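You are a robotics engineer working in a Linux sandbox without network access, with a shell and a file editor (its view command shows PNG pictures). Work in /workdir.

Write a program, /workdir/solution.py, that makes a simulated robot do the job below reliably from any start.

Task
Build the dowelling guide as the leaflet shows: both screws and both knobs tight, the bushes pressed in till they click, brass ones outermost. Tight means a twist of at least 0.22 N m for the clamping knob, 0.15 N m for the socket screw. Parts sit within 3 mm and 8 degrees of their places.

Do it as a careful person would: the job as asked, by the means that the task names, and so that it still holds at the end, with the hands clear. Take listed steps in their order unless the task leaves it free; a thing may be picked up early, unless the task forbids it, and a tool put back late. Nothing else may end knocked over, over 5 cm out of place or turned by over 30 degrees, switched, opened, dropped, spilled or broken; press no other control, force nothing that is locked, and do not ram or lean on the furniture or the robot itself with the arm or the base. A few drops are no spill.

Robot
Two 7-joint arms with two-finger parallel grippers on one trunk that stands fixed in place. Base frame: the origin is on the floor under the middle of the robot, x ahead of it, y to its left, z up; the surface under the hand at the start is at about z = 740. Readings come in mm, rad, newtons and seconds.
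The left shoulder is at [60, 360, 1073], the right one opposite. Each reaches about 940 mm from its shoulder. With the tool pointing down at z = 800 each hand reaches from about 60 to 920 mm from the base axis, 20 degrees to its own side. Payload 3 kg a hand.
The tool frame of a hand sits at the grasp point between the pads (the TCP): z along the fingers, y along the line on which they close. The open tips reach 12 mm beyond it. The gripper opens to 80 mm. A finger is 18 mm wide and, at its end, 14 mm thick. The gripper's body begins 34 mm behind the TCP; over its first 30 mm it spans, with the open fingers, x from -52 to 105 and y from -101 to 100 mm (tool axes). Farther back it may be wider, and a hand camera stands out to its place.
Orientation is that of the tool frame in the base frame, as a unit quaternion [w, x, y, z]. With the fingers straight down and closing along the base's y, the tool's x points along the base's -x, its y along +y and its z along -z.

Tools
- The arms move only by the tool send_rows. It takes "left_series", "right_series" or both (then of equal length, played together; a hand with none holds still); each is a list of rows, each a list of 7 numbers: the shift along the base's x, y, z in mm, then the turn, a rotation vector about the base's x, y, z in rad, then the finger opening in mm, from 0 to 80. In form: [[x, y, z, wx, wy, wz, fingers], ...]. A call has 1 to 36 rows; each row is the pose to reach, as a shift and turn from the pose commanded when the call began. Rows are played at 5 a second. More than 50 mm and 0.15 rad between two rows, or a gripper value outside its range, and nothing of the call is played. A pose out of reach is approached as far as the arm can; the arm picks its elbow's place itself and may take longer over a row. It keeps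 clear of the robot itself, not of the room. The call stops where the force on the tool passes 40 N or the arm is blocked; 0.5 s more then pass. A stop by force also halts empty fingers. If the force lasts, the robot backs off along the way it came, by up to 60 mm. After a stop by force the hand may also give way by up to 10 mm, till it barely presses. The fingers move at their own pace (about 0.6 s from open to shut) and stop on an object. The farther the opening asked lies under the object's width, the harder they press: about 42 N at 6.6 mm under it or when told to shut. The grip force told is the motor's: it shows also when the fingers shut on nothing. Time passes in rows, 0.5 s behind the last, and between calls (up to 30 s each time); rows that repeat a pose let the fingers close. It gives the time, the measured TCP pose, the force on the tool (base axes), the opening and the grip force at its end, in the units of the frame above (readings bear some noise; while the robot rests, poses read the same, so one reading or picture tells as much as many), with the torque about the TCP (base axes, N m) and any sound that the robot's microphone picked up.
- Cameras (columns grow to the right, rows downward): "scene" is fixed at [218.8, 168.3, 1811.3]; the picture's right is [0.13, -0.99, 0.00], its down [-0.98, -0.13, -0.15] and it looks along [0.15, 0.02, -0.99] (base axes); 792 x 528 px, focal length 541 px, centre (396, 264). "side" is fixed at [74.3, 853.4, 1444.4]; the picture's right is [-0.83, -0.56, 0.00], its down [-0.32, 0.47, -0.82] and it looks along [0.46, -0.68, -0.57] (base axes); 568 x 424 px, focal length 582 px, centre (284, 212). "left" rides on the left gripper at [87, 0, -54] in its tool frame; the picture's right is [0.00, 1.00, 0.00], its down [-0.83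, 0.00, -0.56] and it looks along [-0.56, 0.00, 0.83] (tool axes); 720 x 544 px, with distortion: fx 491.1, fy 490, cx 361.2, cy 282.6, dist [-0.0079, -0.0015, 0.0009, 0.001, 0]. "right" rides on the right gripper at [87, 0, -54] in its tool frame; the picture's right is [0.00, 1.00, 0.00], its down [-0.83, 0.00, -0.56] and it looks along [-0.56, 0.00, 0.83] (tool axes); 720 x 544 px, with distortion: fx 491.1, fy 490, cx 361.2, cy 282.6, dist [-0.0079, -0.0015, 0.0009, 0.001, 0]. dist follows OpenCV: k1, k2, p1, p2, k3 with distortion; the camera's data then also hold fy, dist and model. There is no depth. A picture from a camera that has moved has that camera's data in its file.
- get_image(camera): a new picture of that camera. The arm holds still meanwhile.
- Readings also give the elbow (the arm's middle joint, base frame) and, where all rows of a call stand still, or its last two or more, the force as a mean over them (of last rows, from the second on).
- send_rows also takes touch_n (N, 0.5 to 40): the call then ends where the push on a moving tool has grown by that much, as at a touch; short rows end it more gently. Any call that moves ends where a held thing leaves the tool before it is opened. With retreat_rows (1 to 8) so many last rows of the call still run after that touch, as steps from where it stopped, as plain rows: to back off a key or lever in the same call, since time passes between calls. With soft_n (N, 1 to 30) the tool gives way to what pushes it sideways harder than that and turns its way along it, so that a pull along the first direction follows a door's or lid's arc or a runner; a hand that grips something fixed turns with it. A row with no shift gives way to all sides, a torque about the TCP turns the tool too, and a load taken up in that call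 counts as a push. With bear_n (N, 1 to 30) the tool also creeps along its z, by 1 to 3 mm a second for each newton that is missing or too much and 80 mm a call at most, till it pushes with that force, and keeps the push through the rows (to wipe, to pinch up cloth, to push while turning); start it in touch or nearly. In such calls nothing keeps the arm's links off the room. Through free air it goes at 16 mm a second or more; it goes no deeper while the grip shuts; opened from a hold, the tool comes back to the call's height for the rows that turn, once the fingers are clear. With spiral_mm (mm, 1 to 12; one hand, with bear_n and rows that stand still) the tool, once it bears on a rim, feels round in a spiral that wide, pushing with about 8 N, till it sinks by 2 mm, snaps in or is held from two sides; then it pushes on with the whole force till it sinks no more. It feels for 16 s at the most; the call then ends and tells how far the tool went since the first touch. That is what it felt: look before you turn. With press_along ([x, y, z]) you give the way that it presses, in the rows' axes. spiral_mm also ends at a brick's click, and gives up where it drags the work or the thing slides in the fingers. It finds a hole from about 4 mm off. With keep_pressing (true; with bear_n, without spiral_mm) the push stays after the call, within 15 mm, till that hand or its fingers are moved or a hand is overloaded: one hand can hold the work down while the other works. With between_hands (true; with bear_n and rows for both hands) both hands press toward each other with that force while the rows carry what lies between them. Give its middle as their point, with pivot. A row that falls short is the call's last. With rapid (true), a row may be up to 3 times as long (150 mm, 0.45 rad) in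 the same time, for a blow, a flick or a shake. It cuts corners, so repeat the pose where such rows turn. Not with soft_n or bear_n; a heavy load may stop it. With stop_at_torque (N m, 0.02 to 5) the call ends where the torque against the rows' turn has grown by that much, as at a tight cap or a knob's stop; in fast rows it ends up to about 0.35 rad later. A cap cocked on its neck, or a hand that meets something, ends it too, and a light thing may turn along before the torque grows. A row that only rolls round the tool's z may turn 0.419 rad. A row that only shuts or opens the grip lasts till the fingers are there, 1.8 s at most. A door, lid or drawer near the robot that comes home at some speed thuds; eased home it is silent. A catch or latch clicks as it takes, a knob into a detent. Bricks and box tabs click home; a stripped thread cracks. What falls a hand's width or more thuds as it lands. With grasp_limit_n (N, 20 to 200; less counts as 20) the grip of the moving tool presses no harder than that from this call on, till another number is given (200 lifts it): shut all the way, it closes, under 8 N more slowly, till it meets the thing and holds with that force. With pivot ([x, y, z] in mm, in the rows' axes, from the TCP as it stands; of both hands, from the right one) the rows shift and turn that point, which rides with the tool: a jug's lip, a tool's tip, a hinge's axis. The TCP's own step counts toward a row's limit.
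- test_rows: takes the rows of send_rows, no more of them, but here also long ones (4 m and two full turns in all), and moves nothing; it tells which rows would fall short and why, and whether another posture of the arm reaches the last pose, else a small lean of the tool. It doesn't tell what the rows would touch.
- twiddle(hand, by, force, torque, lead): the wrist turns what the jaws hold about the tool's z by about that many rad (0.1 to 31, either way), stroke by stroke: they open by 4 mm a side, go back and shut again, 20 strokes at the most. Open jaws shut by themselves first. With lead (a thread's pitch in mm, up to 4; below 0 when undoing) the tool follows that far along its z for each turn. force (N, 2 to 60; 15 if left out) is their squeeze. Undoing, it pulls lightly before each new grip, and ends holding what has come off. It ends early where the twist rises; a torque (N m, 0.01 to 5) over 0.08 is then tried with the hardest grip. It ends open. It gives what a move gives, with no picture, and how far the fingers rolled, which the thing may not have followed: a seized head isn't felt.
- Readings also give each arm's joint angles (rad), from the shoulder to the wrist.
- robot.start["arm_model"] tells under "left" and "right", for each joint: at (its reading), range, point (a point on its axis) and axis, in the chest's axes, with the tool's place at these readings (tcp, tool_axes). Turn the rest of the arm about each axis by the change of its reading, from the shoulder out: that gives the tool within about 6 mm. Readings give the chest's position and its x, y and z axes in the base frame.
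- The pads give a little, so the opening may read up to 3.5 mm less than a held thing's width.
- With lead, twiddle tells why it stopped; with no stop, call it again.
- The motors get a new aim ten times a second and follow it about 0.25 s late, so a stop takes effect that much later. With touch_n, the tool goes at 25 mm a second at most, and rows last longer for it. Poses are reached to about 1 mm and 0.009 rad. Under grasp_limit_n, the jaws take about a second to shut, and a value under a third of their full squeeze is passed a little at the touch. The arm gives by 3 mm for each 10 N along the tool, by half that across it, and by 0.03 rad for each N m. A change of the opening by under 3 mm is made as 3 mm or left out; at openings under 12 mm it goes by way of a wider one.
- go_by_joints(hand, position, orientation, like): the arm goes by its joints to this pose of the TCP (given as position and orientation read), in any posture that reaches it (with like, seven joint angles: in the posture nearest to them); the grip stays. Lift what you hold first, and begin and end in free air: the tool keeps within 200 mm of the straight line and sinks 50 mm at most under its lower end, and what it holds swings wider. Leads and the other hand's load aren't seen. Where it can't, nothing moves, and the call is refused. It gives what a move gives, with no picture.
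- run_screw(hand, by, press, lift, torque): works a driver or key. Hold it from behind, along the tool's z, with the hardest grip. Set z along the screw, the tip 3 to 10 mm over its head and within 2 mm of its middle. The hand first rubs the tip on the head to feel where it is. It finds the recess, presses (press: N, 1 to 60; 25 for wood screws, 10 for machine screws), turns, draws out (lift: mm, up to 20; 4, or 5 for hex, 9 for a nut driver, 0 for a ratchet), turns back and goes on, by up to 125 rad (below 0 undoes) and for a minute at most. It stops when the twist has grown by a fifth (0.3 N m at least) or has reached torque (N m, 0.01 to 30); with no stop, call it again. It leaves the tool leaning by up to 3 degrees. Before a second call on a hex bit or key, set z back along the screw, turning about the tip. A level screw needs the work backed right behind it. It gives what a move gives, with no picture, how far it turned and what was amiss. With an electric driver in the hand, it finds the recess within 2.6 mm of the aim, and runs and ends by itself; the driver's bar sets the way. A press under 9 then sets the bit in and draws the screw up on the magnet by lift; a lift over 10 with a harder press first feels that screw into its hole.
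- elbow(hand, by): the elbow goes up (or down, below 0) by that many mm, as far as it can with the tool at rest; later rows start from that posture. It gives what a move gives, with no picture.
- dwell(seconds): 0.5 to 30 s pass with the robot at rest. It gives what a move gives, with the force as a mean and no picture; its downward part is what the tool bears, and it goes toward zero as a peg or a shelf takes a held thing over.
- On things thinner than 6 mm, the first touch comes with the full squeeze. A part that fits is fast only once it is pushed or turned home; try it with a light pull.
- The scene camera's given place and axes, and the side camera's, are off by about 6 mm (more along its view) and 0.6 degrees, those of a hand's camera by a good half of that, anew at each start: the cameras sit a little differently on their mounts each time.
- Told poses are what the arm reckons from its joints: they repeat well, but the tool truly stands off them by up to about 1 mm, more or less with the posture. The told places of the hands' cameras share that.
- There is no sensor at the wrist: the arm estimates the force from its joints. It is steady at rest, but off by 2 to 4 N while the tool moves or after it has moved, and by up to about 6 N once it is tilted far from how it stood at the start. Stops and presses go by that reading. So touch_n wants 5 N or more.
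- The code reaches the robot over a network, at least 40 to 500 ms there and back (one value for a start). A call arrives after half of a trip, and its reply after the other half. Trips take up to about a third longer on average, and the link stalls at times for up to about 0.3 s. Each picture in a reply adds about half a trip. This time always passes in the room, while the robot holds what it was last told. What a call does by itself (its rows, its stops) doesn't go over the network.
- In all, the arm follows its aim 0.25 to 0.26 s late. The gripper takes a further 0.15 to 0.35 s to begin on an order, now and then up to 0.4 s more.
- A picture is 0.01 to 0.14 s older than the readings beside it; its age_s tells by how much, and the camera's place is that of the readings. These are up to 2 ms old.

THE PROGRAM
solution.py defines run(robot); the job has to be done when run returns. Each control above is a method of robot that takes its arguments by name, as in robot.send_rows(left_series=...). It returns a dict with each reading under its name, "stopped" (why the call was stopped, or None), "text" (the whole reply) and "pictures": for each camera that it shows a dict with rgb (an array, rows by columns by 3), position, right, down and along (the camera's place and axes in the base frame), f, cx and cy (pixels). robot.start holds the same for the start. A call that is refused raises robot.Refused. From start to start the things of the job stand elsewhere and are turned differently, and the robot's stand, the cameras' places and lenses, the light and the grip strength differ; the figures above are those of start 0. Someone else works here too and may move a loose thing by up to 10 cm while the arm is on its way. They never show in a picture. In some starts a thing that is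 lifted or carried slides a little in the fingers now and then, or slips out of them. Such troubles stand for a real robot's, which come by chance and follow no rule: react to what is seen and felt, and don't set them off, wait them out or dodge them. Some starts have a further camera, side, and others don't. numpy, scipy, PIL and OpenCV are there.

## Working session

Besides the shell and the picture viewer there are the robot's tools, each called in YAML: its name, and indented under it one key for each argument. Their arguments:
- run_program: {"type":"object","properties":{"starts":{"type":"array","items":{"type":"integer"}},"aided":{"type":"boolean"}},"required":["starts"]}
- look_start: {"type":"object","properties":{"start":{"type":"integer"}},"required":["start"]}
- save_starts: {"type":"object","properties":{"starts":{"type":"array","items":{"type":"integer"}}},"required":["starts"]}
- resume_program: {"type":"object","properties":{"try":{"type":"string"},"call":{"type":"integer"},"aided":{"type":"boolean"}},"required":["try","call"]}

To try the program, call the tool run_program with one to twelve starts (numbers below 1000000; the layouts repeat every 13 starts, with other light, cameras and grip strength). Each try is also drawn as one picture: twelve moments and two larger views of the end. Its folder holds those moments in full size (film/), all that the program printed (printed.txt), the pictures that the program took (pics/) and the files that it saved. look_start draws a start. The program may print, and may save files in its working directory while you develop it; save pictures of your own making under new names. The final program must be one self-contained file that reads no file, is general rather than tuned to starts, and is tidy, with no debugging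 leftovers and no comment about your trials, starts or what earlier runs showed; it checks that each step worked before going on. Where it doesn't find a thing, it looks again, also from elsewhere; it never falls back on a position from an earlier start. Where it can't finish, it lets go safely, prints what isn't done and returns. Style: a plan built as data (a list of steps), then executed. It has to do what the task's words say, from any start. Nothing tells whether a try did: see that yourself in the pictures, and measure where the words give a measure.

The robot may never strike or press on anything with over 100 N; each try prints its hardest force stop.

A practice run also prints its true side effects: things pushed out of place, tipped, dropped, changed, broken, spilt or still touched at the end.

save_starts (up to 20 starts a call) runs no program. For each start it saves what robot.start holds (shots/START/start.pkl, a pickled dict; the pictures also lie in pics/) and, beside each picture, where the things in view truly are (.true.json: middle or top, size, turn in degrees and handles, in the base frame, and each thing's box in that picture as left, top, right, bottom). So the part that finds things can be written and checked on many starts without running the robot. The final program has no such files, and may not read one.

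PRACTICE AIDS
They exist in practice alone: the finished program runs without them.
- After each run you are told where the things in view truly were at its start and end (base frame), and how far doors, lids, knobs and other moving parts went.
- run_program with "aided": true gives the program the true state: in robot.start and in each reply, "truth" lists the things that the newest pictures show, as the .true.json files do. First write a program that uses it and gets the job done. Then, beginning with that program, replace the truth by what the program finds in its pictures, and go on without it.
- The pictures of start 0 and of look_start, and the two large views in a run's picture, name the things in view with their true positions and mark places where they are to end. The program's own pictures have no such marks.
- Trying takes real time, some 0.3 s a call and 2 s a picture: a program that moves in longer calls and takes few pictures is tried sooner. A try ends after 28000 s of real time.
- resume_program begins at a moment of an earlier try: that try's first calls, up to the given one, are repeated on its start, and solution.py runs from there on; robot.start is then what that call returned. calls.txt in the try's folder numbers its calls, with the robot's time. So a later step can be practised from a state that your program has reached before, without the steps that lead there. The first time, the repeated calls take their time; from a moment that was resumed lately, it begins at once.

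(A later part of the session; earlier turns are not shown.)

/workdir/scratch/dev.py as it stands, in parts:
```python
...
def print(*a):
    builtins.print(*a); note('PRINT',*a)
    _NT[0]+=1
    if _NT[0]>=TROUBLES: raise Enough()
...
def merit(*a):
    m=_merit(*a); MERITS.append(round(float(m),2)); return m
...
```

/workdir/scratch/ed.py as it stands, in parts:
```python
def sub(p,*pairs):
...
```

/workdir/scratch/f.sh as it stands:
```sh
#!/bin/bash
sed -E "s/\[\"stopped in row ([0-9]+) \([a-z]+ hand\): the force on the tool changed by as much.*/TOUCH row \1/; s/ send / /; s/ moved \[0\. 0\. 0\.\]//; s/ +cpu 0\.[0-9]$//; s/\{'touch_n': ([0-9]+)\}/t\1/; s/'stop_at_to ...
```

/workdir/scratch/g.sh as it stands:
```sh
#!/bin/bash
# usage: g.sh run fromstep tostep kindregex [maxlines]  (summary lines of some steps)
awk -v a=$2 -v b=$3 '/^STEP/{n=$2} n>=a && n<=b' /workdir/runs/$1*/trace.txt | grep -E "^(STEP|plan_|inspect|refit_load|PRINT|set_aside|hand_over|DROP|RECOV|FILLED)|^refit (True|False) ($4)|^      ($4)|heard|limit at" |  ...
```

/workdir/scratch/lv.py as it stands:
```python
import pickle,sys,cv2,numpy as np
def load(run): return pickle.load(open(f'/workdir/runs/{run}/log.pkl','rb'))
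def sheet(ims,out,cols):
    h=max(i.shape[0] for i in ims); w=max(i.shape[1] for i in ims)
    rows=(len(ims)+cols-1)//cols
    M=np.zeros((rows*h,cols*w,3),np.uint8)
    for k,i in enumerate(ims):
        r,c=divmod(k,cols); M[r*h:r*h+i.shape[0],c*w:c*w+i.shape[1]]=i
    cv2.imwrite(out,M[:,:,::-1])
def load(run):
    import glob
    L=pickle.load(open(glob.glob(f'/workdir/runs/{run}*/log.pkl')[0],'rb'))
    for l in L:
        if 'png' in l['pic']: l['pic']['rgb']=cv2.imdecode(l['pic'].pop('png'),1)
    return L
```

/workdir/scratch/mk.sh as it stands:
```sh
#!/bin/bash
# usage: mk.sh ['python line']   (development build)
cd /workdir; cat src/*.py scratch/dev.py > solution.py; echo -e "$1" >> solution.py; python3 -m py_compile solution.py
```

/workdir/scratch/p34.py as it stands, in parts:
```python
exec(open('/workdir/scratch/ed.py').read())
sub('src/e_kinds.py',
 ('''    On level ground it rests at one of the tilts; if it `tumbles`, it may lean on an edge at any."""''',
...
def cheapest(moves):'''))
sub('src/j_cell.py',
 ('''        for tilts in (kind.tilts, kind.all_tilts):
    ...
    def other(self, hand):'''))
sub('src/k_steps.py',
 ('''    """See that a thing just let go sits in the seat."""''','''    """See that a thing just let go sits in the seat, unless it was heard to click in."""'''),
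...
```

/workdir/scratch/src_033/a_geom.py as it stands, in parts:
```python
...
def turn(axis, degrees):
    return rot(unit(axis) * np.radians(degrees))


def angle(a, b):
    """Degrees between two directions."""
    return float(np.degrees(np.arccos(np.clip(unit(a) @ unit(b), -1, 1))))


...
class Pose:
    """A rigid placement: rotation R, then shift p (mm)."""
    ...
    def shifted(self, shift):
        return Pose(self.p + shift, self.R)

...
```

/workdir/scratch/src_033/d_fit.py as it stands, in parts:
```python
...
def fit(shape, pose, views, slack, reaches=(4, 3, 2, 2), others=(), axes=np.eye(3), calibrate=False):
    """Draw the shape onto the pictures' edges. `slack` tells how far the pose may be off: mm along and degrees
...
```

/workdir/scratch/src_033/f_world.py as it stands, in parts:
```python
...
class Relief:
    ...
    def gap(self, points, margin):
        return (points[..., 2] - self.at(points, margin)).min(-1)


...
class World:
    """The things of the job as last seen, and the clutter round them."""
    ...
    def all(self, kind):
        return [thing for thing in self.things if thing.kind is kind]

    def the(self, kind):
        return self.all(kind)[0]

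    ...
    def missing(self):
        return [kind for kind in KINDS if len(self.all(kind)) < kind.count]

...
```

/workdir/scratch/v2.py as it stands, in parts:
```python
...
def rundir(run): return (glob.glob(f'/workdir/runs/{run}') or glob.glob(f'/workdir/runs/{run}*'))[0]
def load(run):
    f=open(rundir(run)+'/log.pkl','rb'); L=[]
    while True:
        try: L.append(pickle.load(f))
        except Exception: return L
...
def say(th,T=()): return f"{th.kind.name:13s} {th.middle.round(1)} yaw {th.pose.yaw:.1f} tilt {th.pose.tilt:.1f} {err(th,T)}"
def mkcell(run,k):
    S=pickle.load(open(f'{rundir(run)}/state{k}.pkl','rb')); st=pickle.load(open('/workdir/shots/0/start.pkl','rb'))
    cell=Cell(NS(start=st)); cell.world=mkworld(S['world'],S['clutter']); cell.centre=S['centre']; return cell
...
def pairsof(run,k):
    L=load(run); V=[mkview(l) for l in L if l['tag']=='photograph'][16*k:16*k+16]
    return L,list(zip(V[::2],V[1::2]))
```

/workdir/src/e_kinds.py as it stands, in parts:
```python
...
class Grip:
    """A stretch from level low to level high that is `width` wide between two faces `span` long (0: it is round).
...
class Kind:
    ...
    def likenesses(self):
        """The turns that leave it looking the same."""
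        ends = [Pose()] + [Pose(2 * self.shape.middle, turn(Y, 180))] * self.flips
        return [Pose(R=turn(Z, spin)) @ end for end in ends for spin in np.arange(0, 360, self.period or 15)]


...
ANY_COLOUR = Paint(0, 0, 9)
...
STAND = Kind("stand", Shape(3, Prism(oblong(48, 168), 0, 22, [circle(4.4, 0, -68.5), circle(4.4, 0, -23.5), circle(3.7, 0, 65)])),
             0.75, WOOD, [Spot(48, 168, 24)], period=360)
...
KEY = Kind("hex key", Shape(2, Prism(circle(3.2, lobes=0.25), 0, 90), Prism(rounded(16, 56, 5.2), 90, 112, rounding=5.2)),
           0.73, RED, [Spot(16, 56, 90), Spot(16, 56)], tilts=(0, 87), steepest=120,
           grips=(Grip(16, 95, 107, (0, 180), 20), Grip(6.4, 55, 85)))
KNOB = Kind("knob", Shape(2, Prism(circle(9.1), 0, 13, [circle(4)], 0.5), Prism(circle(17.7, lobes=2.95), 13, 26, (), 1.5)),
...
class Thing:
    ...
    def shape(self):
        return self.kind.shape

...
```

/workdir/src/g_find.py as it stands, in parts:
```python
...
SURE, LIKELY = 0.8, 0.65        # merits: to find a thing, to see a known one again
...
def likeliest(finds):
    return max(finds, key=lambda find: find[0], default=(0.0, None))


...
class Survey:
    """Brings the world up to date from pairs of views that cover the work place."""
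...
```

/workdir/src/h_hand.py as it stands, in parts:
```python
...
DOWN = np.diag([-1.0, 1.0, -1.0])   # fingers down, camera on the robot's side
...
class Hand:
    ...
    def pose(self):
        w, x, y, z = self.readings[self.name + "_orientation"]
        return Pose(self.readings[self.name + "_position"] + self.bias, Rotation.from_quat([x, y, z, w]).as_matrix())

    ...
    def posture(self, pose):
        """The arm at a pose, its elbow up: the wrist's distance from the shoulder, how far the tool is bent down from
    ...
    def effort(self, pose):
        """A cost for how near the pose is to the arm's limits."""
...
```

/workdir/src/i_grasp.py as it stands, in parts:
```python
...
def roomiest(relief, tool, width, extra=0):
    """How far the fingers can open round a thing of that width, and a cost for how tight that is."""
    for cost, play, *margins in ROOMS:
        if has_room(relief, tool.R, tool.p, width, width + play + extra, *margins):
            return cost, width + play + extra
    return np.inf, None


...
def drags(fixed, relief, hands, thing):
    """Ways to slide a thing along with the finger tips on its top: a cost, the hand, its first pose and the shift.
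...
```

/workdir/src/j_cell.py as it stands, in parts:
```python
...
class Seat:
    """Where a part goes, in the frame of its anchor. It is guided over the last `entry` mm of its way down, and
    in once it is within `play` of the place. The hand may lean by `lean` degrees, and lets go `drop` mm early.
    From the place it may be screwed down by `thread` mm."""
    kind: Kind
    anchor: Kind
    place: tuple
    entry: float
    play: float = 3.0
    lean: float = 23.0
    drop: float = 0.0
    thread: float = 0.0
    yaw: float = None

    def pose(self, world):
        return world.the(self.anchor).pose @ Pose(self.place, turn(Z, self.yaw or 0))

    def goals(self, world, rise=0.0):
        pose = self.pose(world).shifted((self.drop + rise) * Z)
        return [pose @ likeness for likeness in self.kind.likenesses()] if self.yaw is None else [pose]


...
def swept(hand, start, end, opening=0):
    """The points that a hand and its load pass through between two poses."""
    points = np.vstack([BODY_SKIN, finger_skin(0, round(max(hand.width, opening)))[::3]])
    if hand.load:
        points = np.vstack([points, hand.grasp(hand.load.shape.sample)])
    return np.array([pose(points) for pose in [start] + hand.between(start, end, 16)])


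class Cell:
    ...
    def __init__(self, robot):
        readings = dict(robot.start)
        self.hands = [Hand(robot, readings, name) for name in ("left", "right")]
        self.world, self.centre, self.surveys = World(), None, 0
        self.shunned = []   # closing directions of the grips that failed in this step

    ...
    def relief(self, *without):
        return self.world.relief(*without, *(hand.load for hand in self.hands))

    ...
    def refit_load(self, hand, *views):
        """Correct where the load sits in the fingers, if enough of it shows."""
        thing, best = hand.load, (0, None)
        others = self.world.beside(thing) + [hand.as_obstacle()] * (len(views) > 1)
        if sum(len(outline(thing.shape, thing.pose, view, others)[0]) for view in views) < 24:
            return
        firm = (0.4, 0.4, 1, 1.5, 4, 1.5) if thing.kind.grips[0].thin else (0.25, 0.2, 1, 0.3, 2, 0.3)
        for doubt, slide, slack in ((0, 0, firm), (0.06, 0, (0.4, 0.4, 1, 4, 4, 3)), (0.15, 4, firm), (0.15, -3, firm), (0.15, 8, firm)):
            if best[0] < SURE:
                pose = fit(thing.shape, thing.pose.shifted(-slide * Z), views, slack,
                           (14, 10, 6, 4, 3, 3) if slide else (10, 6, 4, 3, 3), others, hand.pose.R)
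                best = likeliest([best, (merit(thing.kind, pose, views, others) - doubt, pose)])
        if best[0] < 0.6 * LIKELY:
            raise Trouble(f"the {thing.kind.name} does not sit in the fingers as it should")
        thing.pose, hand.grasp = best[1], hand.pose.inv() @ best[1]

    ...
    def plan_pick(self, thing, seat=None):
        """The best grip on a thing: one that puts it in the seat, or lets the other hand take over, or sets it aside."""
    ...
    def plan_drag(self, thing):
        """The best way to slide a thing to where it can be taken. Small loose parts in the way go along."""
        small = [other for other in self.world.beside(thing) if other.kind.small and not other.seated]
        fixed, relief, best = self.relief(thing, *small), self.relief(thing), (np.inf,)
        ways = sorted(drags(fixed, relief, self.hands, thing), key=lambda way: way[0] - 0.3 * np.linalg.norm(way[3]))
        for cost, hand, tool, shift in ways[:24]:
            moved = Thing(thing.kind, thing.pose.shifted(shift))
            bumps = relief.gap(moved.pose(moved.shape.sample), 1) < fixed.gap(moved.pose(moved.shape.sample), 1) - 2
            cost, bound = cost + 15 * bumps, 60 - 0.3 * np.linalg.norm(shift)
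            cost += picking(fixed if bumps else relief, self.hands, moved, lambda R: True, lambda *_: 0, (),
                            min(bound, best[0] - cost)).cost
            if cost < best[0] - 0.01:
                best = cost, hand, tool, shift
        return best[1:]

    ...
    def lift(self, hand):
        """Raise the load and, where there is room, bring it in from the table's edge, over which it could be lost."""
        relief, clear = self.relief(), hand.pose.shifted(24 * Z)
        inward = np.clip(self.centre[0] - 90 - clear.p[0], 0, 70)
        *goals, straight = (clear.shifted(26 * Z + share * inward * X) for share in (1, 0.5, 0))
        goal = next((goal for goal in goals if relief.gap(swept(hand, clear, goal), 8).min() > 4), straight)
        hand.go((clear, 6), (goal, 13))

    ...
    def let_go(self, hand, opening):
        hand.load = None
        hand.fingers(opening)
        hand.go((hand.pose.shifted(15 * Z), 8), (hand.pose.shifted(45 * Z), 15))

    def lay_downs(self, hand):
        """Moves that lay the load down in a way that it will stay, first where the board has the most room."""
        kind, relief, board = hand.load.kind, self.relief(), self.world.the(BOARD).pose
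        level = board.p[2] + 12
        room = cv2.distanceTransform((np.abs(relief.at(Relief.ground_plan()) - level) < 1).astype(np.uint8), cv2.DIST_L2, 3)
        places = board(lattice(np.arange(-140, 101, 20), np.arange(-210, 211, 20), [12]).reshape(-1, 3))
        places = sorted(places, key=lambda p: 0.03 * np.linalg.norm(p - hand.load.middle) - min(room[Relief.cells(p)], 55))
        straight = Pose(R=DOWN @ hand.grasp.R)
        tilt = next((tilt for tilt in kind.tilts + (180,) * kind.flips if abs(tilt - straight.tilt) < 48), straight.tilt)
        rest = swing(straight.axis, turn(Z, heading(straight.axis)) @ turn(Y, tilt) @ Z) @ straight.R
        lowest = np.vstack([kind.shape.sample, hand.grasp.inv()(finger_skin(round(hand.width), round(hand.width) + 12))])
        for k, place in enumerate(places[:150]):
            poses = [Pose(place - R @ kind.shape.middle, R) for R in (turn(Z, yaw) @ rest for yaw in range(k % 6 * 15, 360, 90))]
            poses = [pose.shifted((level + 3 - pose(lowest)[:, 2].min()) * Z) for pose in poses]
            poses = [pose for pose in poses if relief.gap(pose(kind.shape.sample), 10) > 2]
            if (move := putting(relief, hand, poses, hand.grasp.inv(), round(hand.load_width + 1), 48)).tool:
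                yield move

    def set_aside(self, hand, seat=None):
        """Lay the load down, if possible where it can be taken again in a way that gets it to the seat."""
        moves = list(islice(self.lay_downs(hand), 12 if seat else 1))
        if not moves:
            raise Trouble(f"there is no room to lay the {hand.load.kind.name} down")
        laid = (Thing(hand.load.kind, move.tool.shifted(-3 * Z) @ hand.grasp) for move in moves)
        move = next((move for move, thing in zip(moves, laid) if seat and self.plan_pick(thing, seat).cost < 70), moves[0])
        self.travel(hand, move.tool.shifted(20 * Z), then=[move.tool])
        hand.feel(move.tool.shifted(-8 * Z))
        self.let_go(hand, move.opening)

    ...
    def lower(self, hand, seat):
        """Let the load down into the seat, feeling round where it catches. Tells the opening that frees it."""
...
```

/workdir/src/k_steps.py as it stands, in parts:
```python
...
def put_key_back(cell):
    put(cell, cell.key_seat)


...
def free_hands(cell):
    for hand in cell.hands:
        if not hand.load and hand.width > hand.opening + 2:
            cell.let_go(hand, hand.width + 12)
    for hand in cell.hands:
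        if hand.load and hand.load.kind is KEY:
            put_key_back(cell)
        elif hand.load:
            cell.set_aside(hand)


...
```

View /workdir/scratch/o.png

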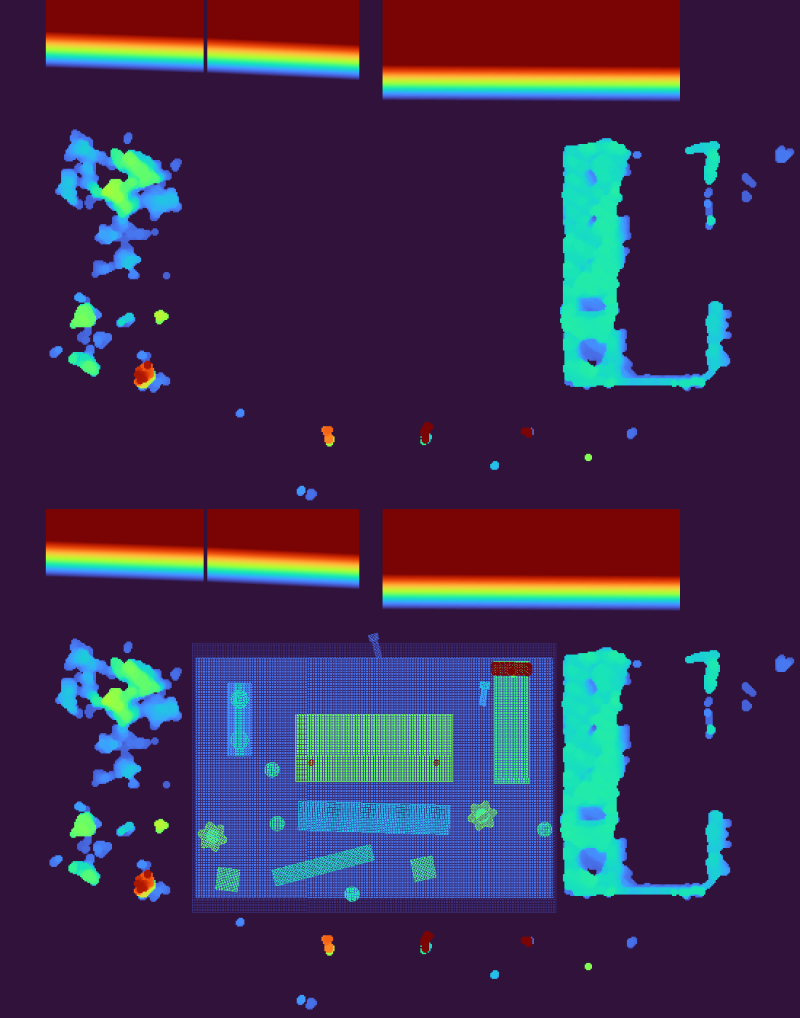

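```bash
cd /workdir; cat > scratch/x3.py <<'EOF'
exec(open('/workdir/scratch/v2.py').read())
S=pickle.load(open('runs/034_start98/state3.pkl','rb'))
cell=mkcell('034_start98',3); w=cell.world; seat=Seat(KEY,STAND,(0,65,2),20,lean=3,yaw=S['key'])
print(S['key'],say(w.the(STAND)),say(w.the(KEY)),seat.pose(w).p,seat.pose(w).yaw)
held=Pose((0,0,104.7),DOWN)
for h in cell.hands:
  for yaw in (0,180):
    t=seat.goals(w)[0]@Pose(R=turn(Z,yaw))@held; print(h.name,yaw,h.effort(t),h.posture(t),h.yaw(t),roomiest(w.relief(w.the(KEY)),t,16))
EOF
timeout 100 python3 scratch/x3.py; grep -A28 "STEP 3 " runs/034_start98/trace.txt | scratch/f.sh 150 | tail -14;  timeout 100 python3 scratch/sh.py 034_start98:$(grep -B1 -m1 "refit_load RAISED" runs/034_start98/trace.txt | grep -o "pic [0-9]*" | cut -c5-):all
```

```text
90.0475452943893 stand         [ 566.5 -124.2  763. ] yaw -89.9 tilt 0.0  hex key       [ 635.8 -125.2  810.2] yaw 179.1 tilt 5.1  [ 631.46 -124.18  754.  ] 0.0978539440828302
left 0 4.266422834941069 (np.float64(661.1774570800691), np.float64(56.21701806515301), np.float64(0.0004224844244567297), -85.27438840545197) 0.09785394478741694 (0, 28)
left 180 4.49202745952708 (np.float64(661.1774570800691), np.float64(56.21701806515301), np.float64(0.0004224844244567297), -85.27438840545197) -179.90214605521265 (0, 28)
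right 0 1.377413607301681 (np.float64(530.3118938238113), np.float64(39.27149350338418), np.float64(8.194316476856277e-06), 67.41214329889009) 0.09785394478738851 (0, 28)
right 180 2.550514112574833 (np.float64(530.3118938238113), np.float64(39.27149350338418), np.float64(8.194316476856277e-06), 67.41214329889009) 180.09785394478735 (0, 28)
   #265 519.7 r 8 t7 p[640.3, -123.0, 857.9] F[0.8, 0.5, 2.1] T-0.06 w28.0 
   #266 520.8 r 1  p[640.3, -122.9, 858.1] F[-0.2, 0.2, 1.7] T-0.07 w16.0 
   #267 523.0 r 7  p[640.5, -123.2, 908.8] F[-0.9, 0.2, -0.5] T-0.14 w14.8 
   #268 pic 90 right pick
refit_load RAISED [0.23, 0.19, 0.27, 0.28, 0.41]
PRINT drop hex key: the hex key does not sit in the fingers as it should
plan_put NONE
plan_pick cost 72.2 left p[ 370.  -124.8  856.7] lean 0 yaw -90 held[  0.    0.  104.7] psi 0 w 16 o 28
plan_pick cost 71.8 left p[ 370.  -104.8  856.7] lean 0 yaw -75 held[  0.    0.  104.7] psi 0 w 16 o 28
plan_pick cost 71.8 left p[370.1 -84.8 856.7] lean 0 yaw -60 held[  0.    0.  104.7] psi 0 w 16 o 28
plan_pick cost 71.8 left p[370.1 -64.8 856.7] lean 0 yaw -135 held[  0.    0.  104.7] psi 0 w 16 o 28
plan_pick cost 72.9 left p[470.1 255.2 856.7] lean 0 yaw -120 held[  0.    0.  104.7] psi 0 w 16 o 28
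plan_pick cost 72.4 left p[ 390.  -124.8  856.7] lean 0 yaw -105 held[  0.    0.  104.7] psi 0 w 16 o 28
plan_pick cost 72.5 left p[ 370.  -144.8  856.7] lean 0 yaw -90 held[  0.    0.  104.7] psi 0 w 16 o 28
```

View /workdir/scratch/o.png

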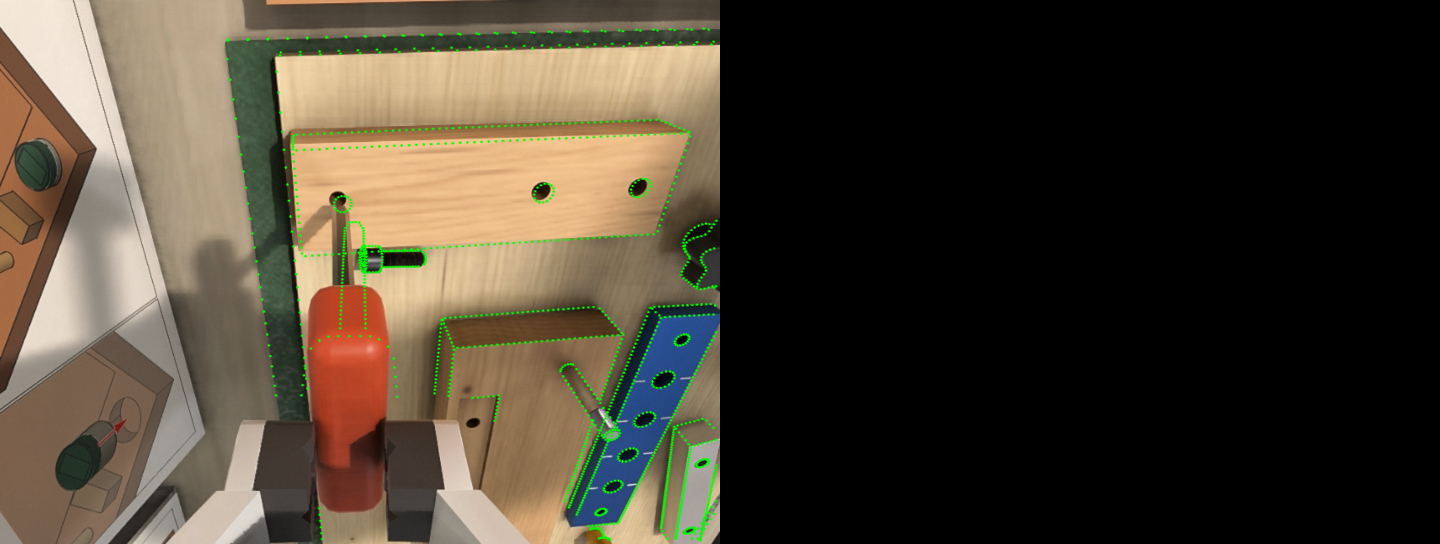

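```bash
cd /workdir; for r in 96 99 100; do grep -E "^(refit|inspect|refit_load).* hex key" runs/034_start$r/trace.txt | sed -n '1p;$p' | cut -c1-140; done; scratch/g.sh 034_start100 1 1 "hex" 40 | grep -v plan_pick; scratch/g.sh 034_start99 3 3 "hex" 50 | grep -v plan_pick
```

```text
refit True hex key [ 631.6 -125.1  809.8] yaw 0.0 tilt 0.2 err[-0.4 -0.1 -0.2] yaw -90.0 tilt 0 moved [ 0.2 -0.3 -0. ] [1.11] cpu 0.0
refit_load hex key [ 630.  -125.5  861.1] yaw -0.0 tilt 2.1 err[-0.  -0.5  1.1] yaw -90.0 tilt 2 grasp [ 0.2  1.  47.3] rot 1.7  [1.01] cpu 
refit True hex key [ 681.6 -273.8  808.7] yaw -179.8 tilt 0.4 err[-0.4  1.2 -1.3] yaw -90.0 tilt 0 moved [-0.   0.5  0. ] [1.06] cpu 0.0
refit True hex key [ 682.1 -271.   810. ] yaw -179.2 tilt 0.0 err[1.1 2.  0. ] yaw 91.0 tilt 2 moved [ 1.9  2.6 -0. ] [1.18] cpu 0.0
refit True hex key [ 681.4 -224.2  809.6] yaw -180.0 tilt 0.1 err[-0.6  0.8 -0.4] yaw -90.0 tilt 0 moved [-0.6  0.2 -0. ] [1.19] cpu 0.0
refit_load hex key [ 679.7 -222.9  860.1] yaw -179.2 tilt 0.5 err[-0.3  0.1  0.1] yaw 91.0 tilt 0 grasp [ 0.   0.1 48.2] rot 0.2  [1.3] cpu 
STEP 1 drop hex key call 57 t 84.2 real 112
refit True hex key [ 681.4 -224.2  809.6] yaw -180.0 tilt 0.1 err[-0.6  0.8 -0.4] yaw -90.0 tilt 0 moved [-0.6  0.2 -0. ] [1.19]
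refit_load hex key [ 681.3 -223.9  860. ] yaw -179.8 tilt 0.3 err[-0.7  0.1  0. ] yaw -90.0 tilt 0 grasp [-0.6 -0.6 48.1] rot 0.1  [1.31]
plan_put cost 1.6 right p[ 680.8 -225.1  859.1] lean 0 yaw 90 held[  0.5   0.7 104.1] psi 0 w 17 o 29
DROP hex key [653.3 -34.3 915.9] yaw -157.0 tilt 0.2 err[-0.7  0.7 -0.1] yaw -67.0 tilt 0
   #69 121.3 r 1  p[653.4, -33.6, 964.3] F[1.4, 1.4, 2.7] T-0.08 w26.0 ['heard: thud']
PRINT drop hex key: test drop
      hex key [697.4   6.9 759.1] yaw 89.8 tilt 88.6 
inspect True hex key [697.2   6.8 759.2] yaw 36.0 tilt 89.6 err[ 0.2 -0.2 -0.8] yaw 9.0 tilt 90 moved [-0.2 -0.1  0.1] [1.2]
plan_drag left [692.  53. 780.] lean 0 shift [ 0.  41.8  0. ]  cpu 4.7
      hex key [698.3  47.9 757.8] yaw 91.2 tilt 87.5   [0.01, 0.01, 0.08, 1.08, 1.06, 0.89] cpu 6.3
inspect True hex key [697.4  47.8 759.3] yaw 55.9 tilt 89.8 err[ 0.4 -0.2 -0.7] yaw 9.0 tilt 90 moved [-0.9 -0.1  1.5] [1.22]
refit True hex key [697.7  47.8 759.3] yaw 74.8 tilt 89.6 err[ 0.7 -0.2 -0.7] yaw 9.0 tilt 90 moved [ 0.3  0.1 -0. ] [1.23]
refit_load hex key [697.6  47.8 808.2] yaw 92.1 tilt 89.2 err[-0.4  0.8 -0.8] yaw 9.0 tilt 90 grasp [-8.2 -0.2  5.4] rot 112.1  [1.31]
plan_put NONE
   #175 312.9 l 7 t7 p[439.8, 159.9, 767.2] F[0.2, 2.0, -0.3] T-0.07 w5.5 ['stopped in row 7 (left hand): the force on the tool passed its limit at 40 N (the readings are
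set_aside    cpu 4.8
inspect True hex key [440.  155.  759.1] yaw 119.2 tilt 89.7 err[ 0.   0.  -0.9] yaw 0.0 tilt 90 moved [-0.1 -0.1  0.4] [1.26]
refit True hex key [440.4 155.3 759.1] yaw -175.4 tilt 90.0 err[ 0.4  0.3 -0.9] yaw 0.0 tilt 90 moved [ 0.4  0.3 -0. ] [1.24]
refit_load hex key [448.9 155.4 808.7] yaw 122.8 tilt 89.6 err[-0.1  0.4 -0.3] yaw 0.0 tilt 90 grasp [-8.  -0.2  5. ] rot 111.9  [1.32]
plan_put NONE
set_aside    cpu 4.1
inspect True hex key [440.2 156.  759.6] yaw -171.6 tilt 90.0 err[ 0.2 -0.  -0.4] yaw 0.0 tilt 90 moved [-0.4  0.2  0.5] [1.21]
refit True hex key [439.8 156.  759.6] yaw 101.9 tilt 89.7 err[-0.2  0.  -0.4] yaw 0.0 tilt 90 moved [-0.4  0.  -0. ] [1.09]
refit_load RAISED [0.08, 0.08, 0.01, 0.01, 0.01]
PRINT drop hex key: the hex key does not sit in the fingers as it should
plan_put NONE
set_aside    cpu 4.0
STEP 3 drop hex key call 184 t 266.4 real 328
inspect True hex key [ 679.8 -272.   809.4] yaw -179.6 tilt 2.1 err[-0.2 -0.  -0.6] yaw 90.0 tilt 2 moved [ 0.6 -0.1 -0. ] [1.29]
refit True hex key [ 679.7 -271.9  809.4] yaw -179.5 tilt 2.0 err[-0.3  0.1 -0.6] yaw 90.0 tilt 2 moved [-0.1  0.2 -0.1] [1.28]
refit_load hex key [ 679.2 -271.9  859.7] yaw -179.3 tilt 1.7 err[-0.8  0.1 -0.3] yaw 91.0 tilt 2 grasp [-0.   0.5 49. ] rot 0.4  [1.29]
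plan_put cost 1.5 right p[ 680.9 -272.7  860. ] lean 0 yaw 91 held[ -0.5  -0.3 105. ] psi 0 w 17 o 29
DROP hex key [ 651.9 -187.5  915.2] yaw 164.2 tilt 1.7 err[-0.1  0.5 -0.8] yaw 74.0 tilt 2
   #204 293.8 r 1  p[651.2, -185.3, 964.3] F[2.1, 0.8, -0.1] T0.15 w26.0 ['heard: thud']
PRINT drop hex key: test drop
      hex key [ 670.6 -128.1  759.2] yaw 72.0 tilt 89.1   [0.02, 0.01, 0.05, 1.24, 1.24, 1.24] cpu 6.9
inspect True hex key [ 670.4 -128.3  759.2] yaw 52.0 tilt 89.8 err[-0.6  0.7 -0.8] yaw -2.0 tilt 90 moved [-0.2 -0.2  0.1] [1.29]
refit True hex key [ 670.4 -127.8  759.2] yaw 24.0 tilt 89.9 err[-0.6  1.2 -0.8] yaw -2.0 tilt 90 moved [-0.   0.4 -0. ] [1.18]
refit_load RAISED [0.0, 0.0, 0.04, 0.0, 0.0]
PRINT drop hex key: the hex key does not sit in the fingers as it should
plan_put NONE
   #260 384.8 r 7 t7 p[432.4, 40.0, 765.2] F[1.0, -1.3, 3.4] T-0.11 w5.5 ['stopped in row 7 (right hand): the force on the tool passed its limit at 40 N (the readings are
set_aside    cpu 3.9
inspect True hex key [439.1  47.1 759.4] yaw 140.2 tilt 90.0 err[-0.9  0.1 -0.6] yaw 135.0 tilt 90 moved [-0.3  1.7  2. ] [1.16]
refit True hex key [439.2  47.2 759.4] yaw 167.5 tilt 89.8 err[-0.8  0.2 -0.6] yaw 135.0 tilt 90 moved [ 0.1  0.1 -0. ] [1.17]
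refit_load RAISED [0.02, 0.02, 0.03, 0.06, 0.01]
PRINT drop hex key: the hex key does not sit in the fingers as it should
plan_put NONE
refit_load hex key [440.2   6.  961.7] yaw -107.0 tilt 46.2 err[ 0.2  0.  -0.3] yaw 171.0 tilt 46 grasp [14.2  0.9  5.3] rot 90.0  [0.96]
refit_load hex key [440.2   5.5 962.1] yaw -107.1 tilt 46.5 err[ 0.2 -0.5  0.1] yaw 171.0 tilt 46 grasp [ 0.1 -0.2 48.1] rot 0.7  [1.21]
hand_over cost 11.0 right p[439.2 -29.1 995.4] lean 46 yaw 168 held[  0.    0.  104.7] psi 0 w 16 o 26  [0.96, 1.21]
plan_put cost 1.6 right p[ 680.3 -272.4  859.1] lean 1 yaw 91 held[  0.1  -0.7 104. ] psi 1 w 17 o 29
plan_put cost 1.6 right p[ 680.3 -272.4  859.1] lean 1 yaw 91 held[  0.1  -0.7 104. ] psi 1 w 17 o 29
refit_load hex key [ 679.8 -273.4  909.8] yaw -179.2 tilt 0.3 err[-0.2 -0.4  0.8] yaw 91.0 tilt 0 grasp [ 0.   0.7 47.2] rot 0.7  [1.3]
refit_load hex key [ 680.3 -272.3  834.3] yaw -179.6 tilt 0.2 err[0.3 0.7 0.3] yaw 90.0 tilt 0 grasp [ 0.   0.5 48. ] rot 0.6  [1.26]
refit True hex key [ 682.1 -271.   810. ] yaw -179.2 tilt 0.0 err[1.1 2.  0. ] yaw 91.0 tilt 2 moved [ 1.9  2.6 -0. ] [1.18]
      hex key [ 680.5 -272.5  809.8] yaw -179.4 tilt 1.7   [1.18, 1.03, 0.93, 1.26, 0.43, 1.21] cpu 3.3
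FILLED
```

```bash
cd /workdir; cat > scratch/p35.py <<'EOF'
exec(open('/workdir/scratch/ed.py').read())
sub('src/e_kinds.py',
 ('''tilts=(0, 87), steepest=120,
           grips=(Grip(16, 95, 107, (0, 180), 20), Grip(6.4, 55, 85)))''','''tilts=(87, 0, 180), steepest=180,
           grips=(Grip(16, 95, 107, (0, 180), 20), Grip(6.4, 55, 85), Grip(22, 90, 112, (), 8, (-17, 17))))'''))
sub('src/j_cell.py',
 ('    yaw: float = None\n','    yaw: float = 0.0\n'),
 ('turn(Z, self.yaw or 0))','turn(Z, self.yaw))'),
 ('''        return [pose @ likeness for likeness in self.kind.likenesses()] if self.yaw is None else [pose]
''','''        return [pose @ likeness for likeness in self.kind.likenesses()]
'''),
 ('''        self.world, self.centre, self.surveys = World(), None, 0
''','''        self.world, self.centre, self.key_seat, self.surveys = World(), None, None, 0
'''),
 (('''        for doubt, slide, slack in ((0, 0, firm)''','''        if best[0] < 0.6 * LIKELY'''),
 '''        kind, slides = (replace(KEY, paint=ANY_COLOUR), (4, -3, 8, 12, 16)) if thing.kind is KEY else (thing.kind, (4, -3, 8))
        for doubt, slide, slack in ((0, 0, firm), (0.06, 0, (0.4, 0.4, 1, 4, 4, 3)), *((0.15, slide, firm) for slide in slides)):
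            if best[0] < SURE:
                pose = fit(thing.shape, thing.pose.shifted(-slide * Z), views, slack,
                           (14, 10, 6, 4, 3, 3) if slide else (10, 6, 4, 3, 3), others, hand.pose.R)
                best = likeliest([best, (merit(kind, pose, views, others) - doubt, pose)])
'''),
 ('''        """The best way to slide a thing to where it can be taken. Small loose parts in the way go along."""
''','''        """The best way to slide a thing to where it can be taken, near the board. Small loose parts in the way go along."""
'''),
 ('''        ways = sorted(drags(fixed, relief, self.hands, thing), key=lambda way: way[0] - 0.3 * np.linalg.norm(way[3]))
''','''        off = thing.middle - self.centre
        ways = [way for way in drags(fixed, relief, self.hands, thing)
                if (np.abs(off + way[3]) < np.maximum(np.abs(off) + 20, (180, 250, 99))).all()]
        ways.sort(key=lambda way: way[0] - 0.3 * np.linalg.norm(way[3]))
'''),
 ('''        relief, clear = self.relief(), hand.pose.shifted(24 * Z)
''','''        relief, clear = self.relief(), hand.pose.shifted(24 * (hand.load.pose.axis if hand.load.pose.tilt < 10 else Z))
'''),
 ('''        for k, place in enumerate(places[:150]):
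            poses = [Pose(place - R @ kind.shape.middle, R) for R in (turn(Z, yaw) @ rest for yaw in range(k % 6 * 15, 360, 90))]
''','''        for (margin, step), (k, place) in product(((10, 90), (3, 15)), enumerate(places[:150])):
            poses = [Pose(place - R @ kind.shape.middle, R) for R in (turn(Z, yaw) @ rest for yaw in range(k * 15 % step, 360, step))]
'''),
 ('relief.gap(pose(kind.shape.sample), 10) > 2]','relief.gap(pose(kind.shape.sample), margin) > 2]'),
 ('''        """Lay the load down, if possible where it can be taken again in a way that gets it to the seat."""
''','''        """Lay the load down, if possible where it can be taken again in a way that gets it to the seat."""
        if hand.load.kind is KEY and angle(hand.grasp.axis, -Z) < 40:
            return self.let_go(hand, self.lower(hand, self.key_seat))
'''))
sub('src/k_steps.py',
 ('''        if hand.load and hand.load.kind is KEY:
            put_key_back(cell)
        elif hand.load:
''','''        if hand.load:
'''))
EOF
python3 scratch/p35.py
cat > scratch/x4.py <<'EOF'
exec(open('/workdir/scratch/v2.py').read())
def _mv(m): return f"cost {m.cost:5.1f} {m.hand.name:5s} lean {180-m.tool.tilt:.0f} yaw {m.hand.yaw(m.tool):.0f} held{m.held.p.round(1)} psi {180-m.held.tilt:.0f} w {m.width} o {m.opening}" if m.tool else 'NONE'
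run=sys.argv[1]; L,pairs=pairsof(run,int(sys.argv[3])); cell=mkcell(run,int(sys.argv[2])); w=cell.world
S=pickle.load(open(f'{rundir(run)}/state1.pkl','rb')); seat=Seat(KEY,STAND,(0,65,2),20,lean=3,yaw=S['key'])
t=time.process_time(); s=Survey(w,cell.centre,pairs); d=s.run(); print(time.process_time()-t)
print([k.name for k in w.missing()]); print(*[say(x) for x in w.all(KEY)+d],sep='\n')
for x in w.all(KEY):
    t=time.process_time(); print(_mv(cell.plan_pick(x,seat)),time.process_time()-t)
    if p:=cell.plan_drag(x): h,tool,sh=p; print('     drag',h.name,tool.p.round(),f'lean {180-tool.tilt:.0f} yaw {h.yaw(tool):.0f}',sh.round())
EOF
timeout 250 python3 scratch/x4.py 034_start97 1 1 & timeout 250 python3 scratch/x4.py 034_start95 3 4; wait
```

```text
8.689413185
[]
hex key       [602.1  95.2 808. ] yaw 127.2 tilt 180.0 
cost  54.6 left  lean 45 yaw -128 held[-0.7 -2.6 70.8] psi 135 w 6.4 o 18.4 1.276988631
     drag left [602.  95. 876.] lean 0 yaw -75 [-29.  11.   0.]
9.142622772
[]
hex key       [ 684.7 -141.9  747.8] yaw 134.1 tilt 87.9 
cost  87.7 right lean 4 yaw -14 held[ -6.7  17.  101. ] psi 90 w 22 o 30 3.3770705309999993
     drag right [678. -89. 771.] lean 0 yaw 30 [ -0. -68.   0.]
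```

```bash
cd /workdir; scratch/mk.sh 'LIMIT=3300; TROUBLES=24; drops(WASHER,KEY,KEY,WASHER,KNOB,KEY,KEY,SPACER,WASHER,BAR,KNOB,BRASS)'
```

```text
(no output)
```

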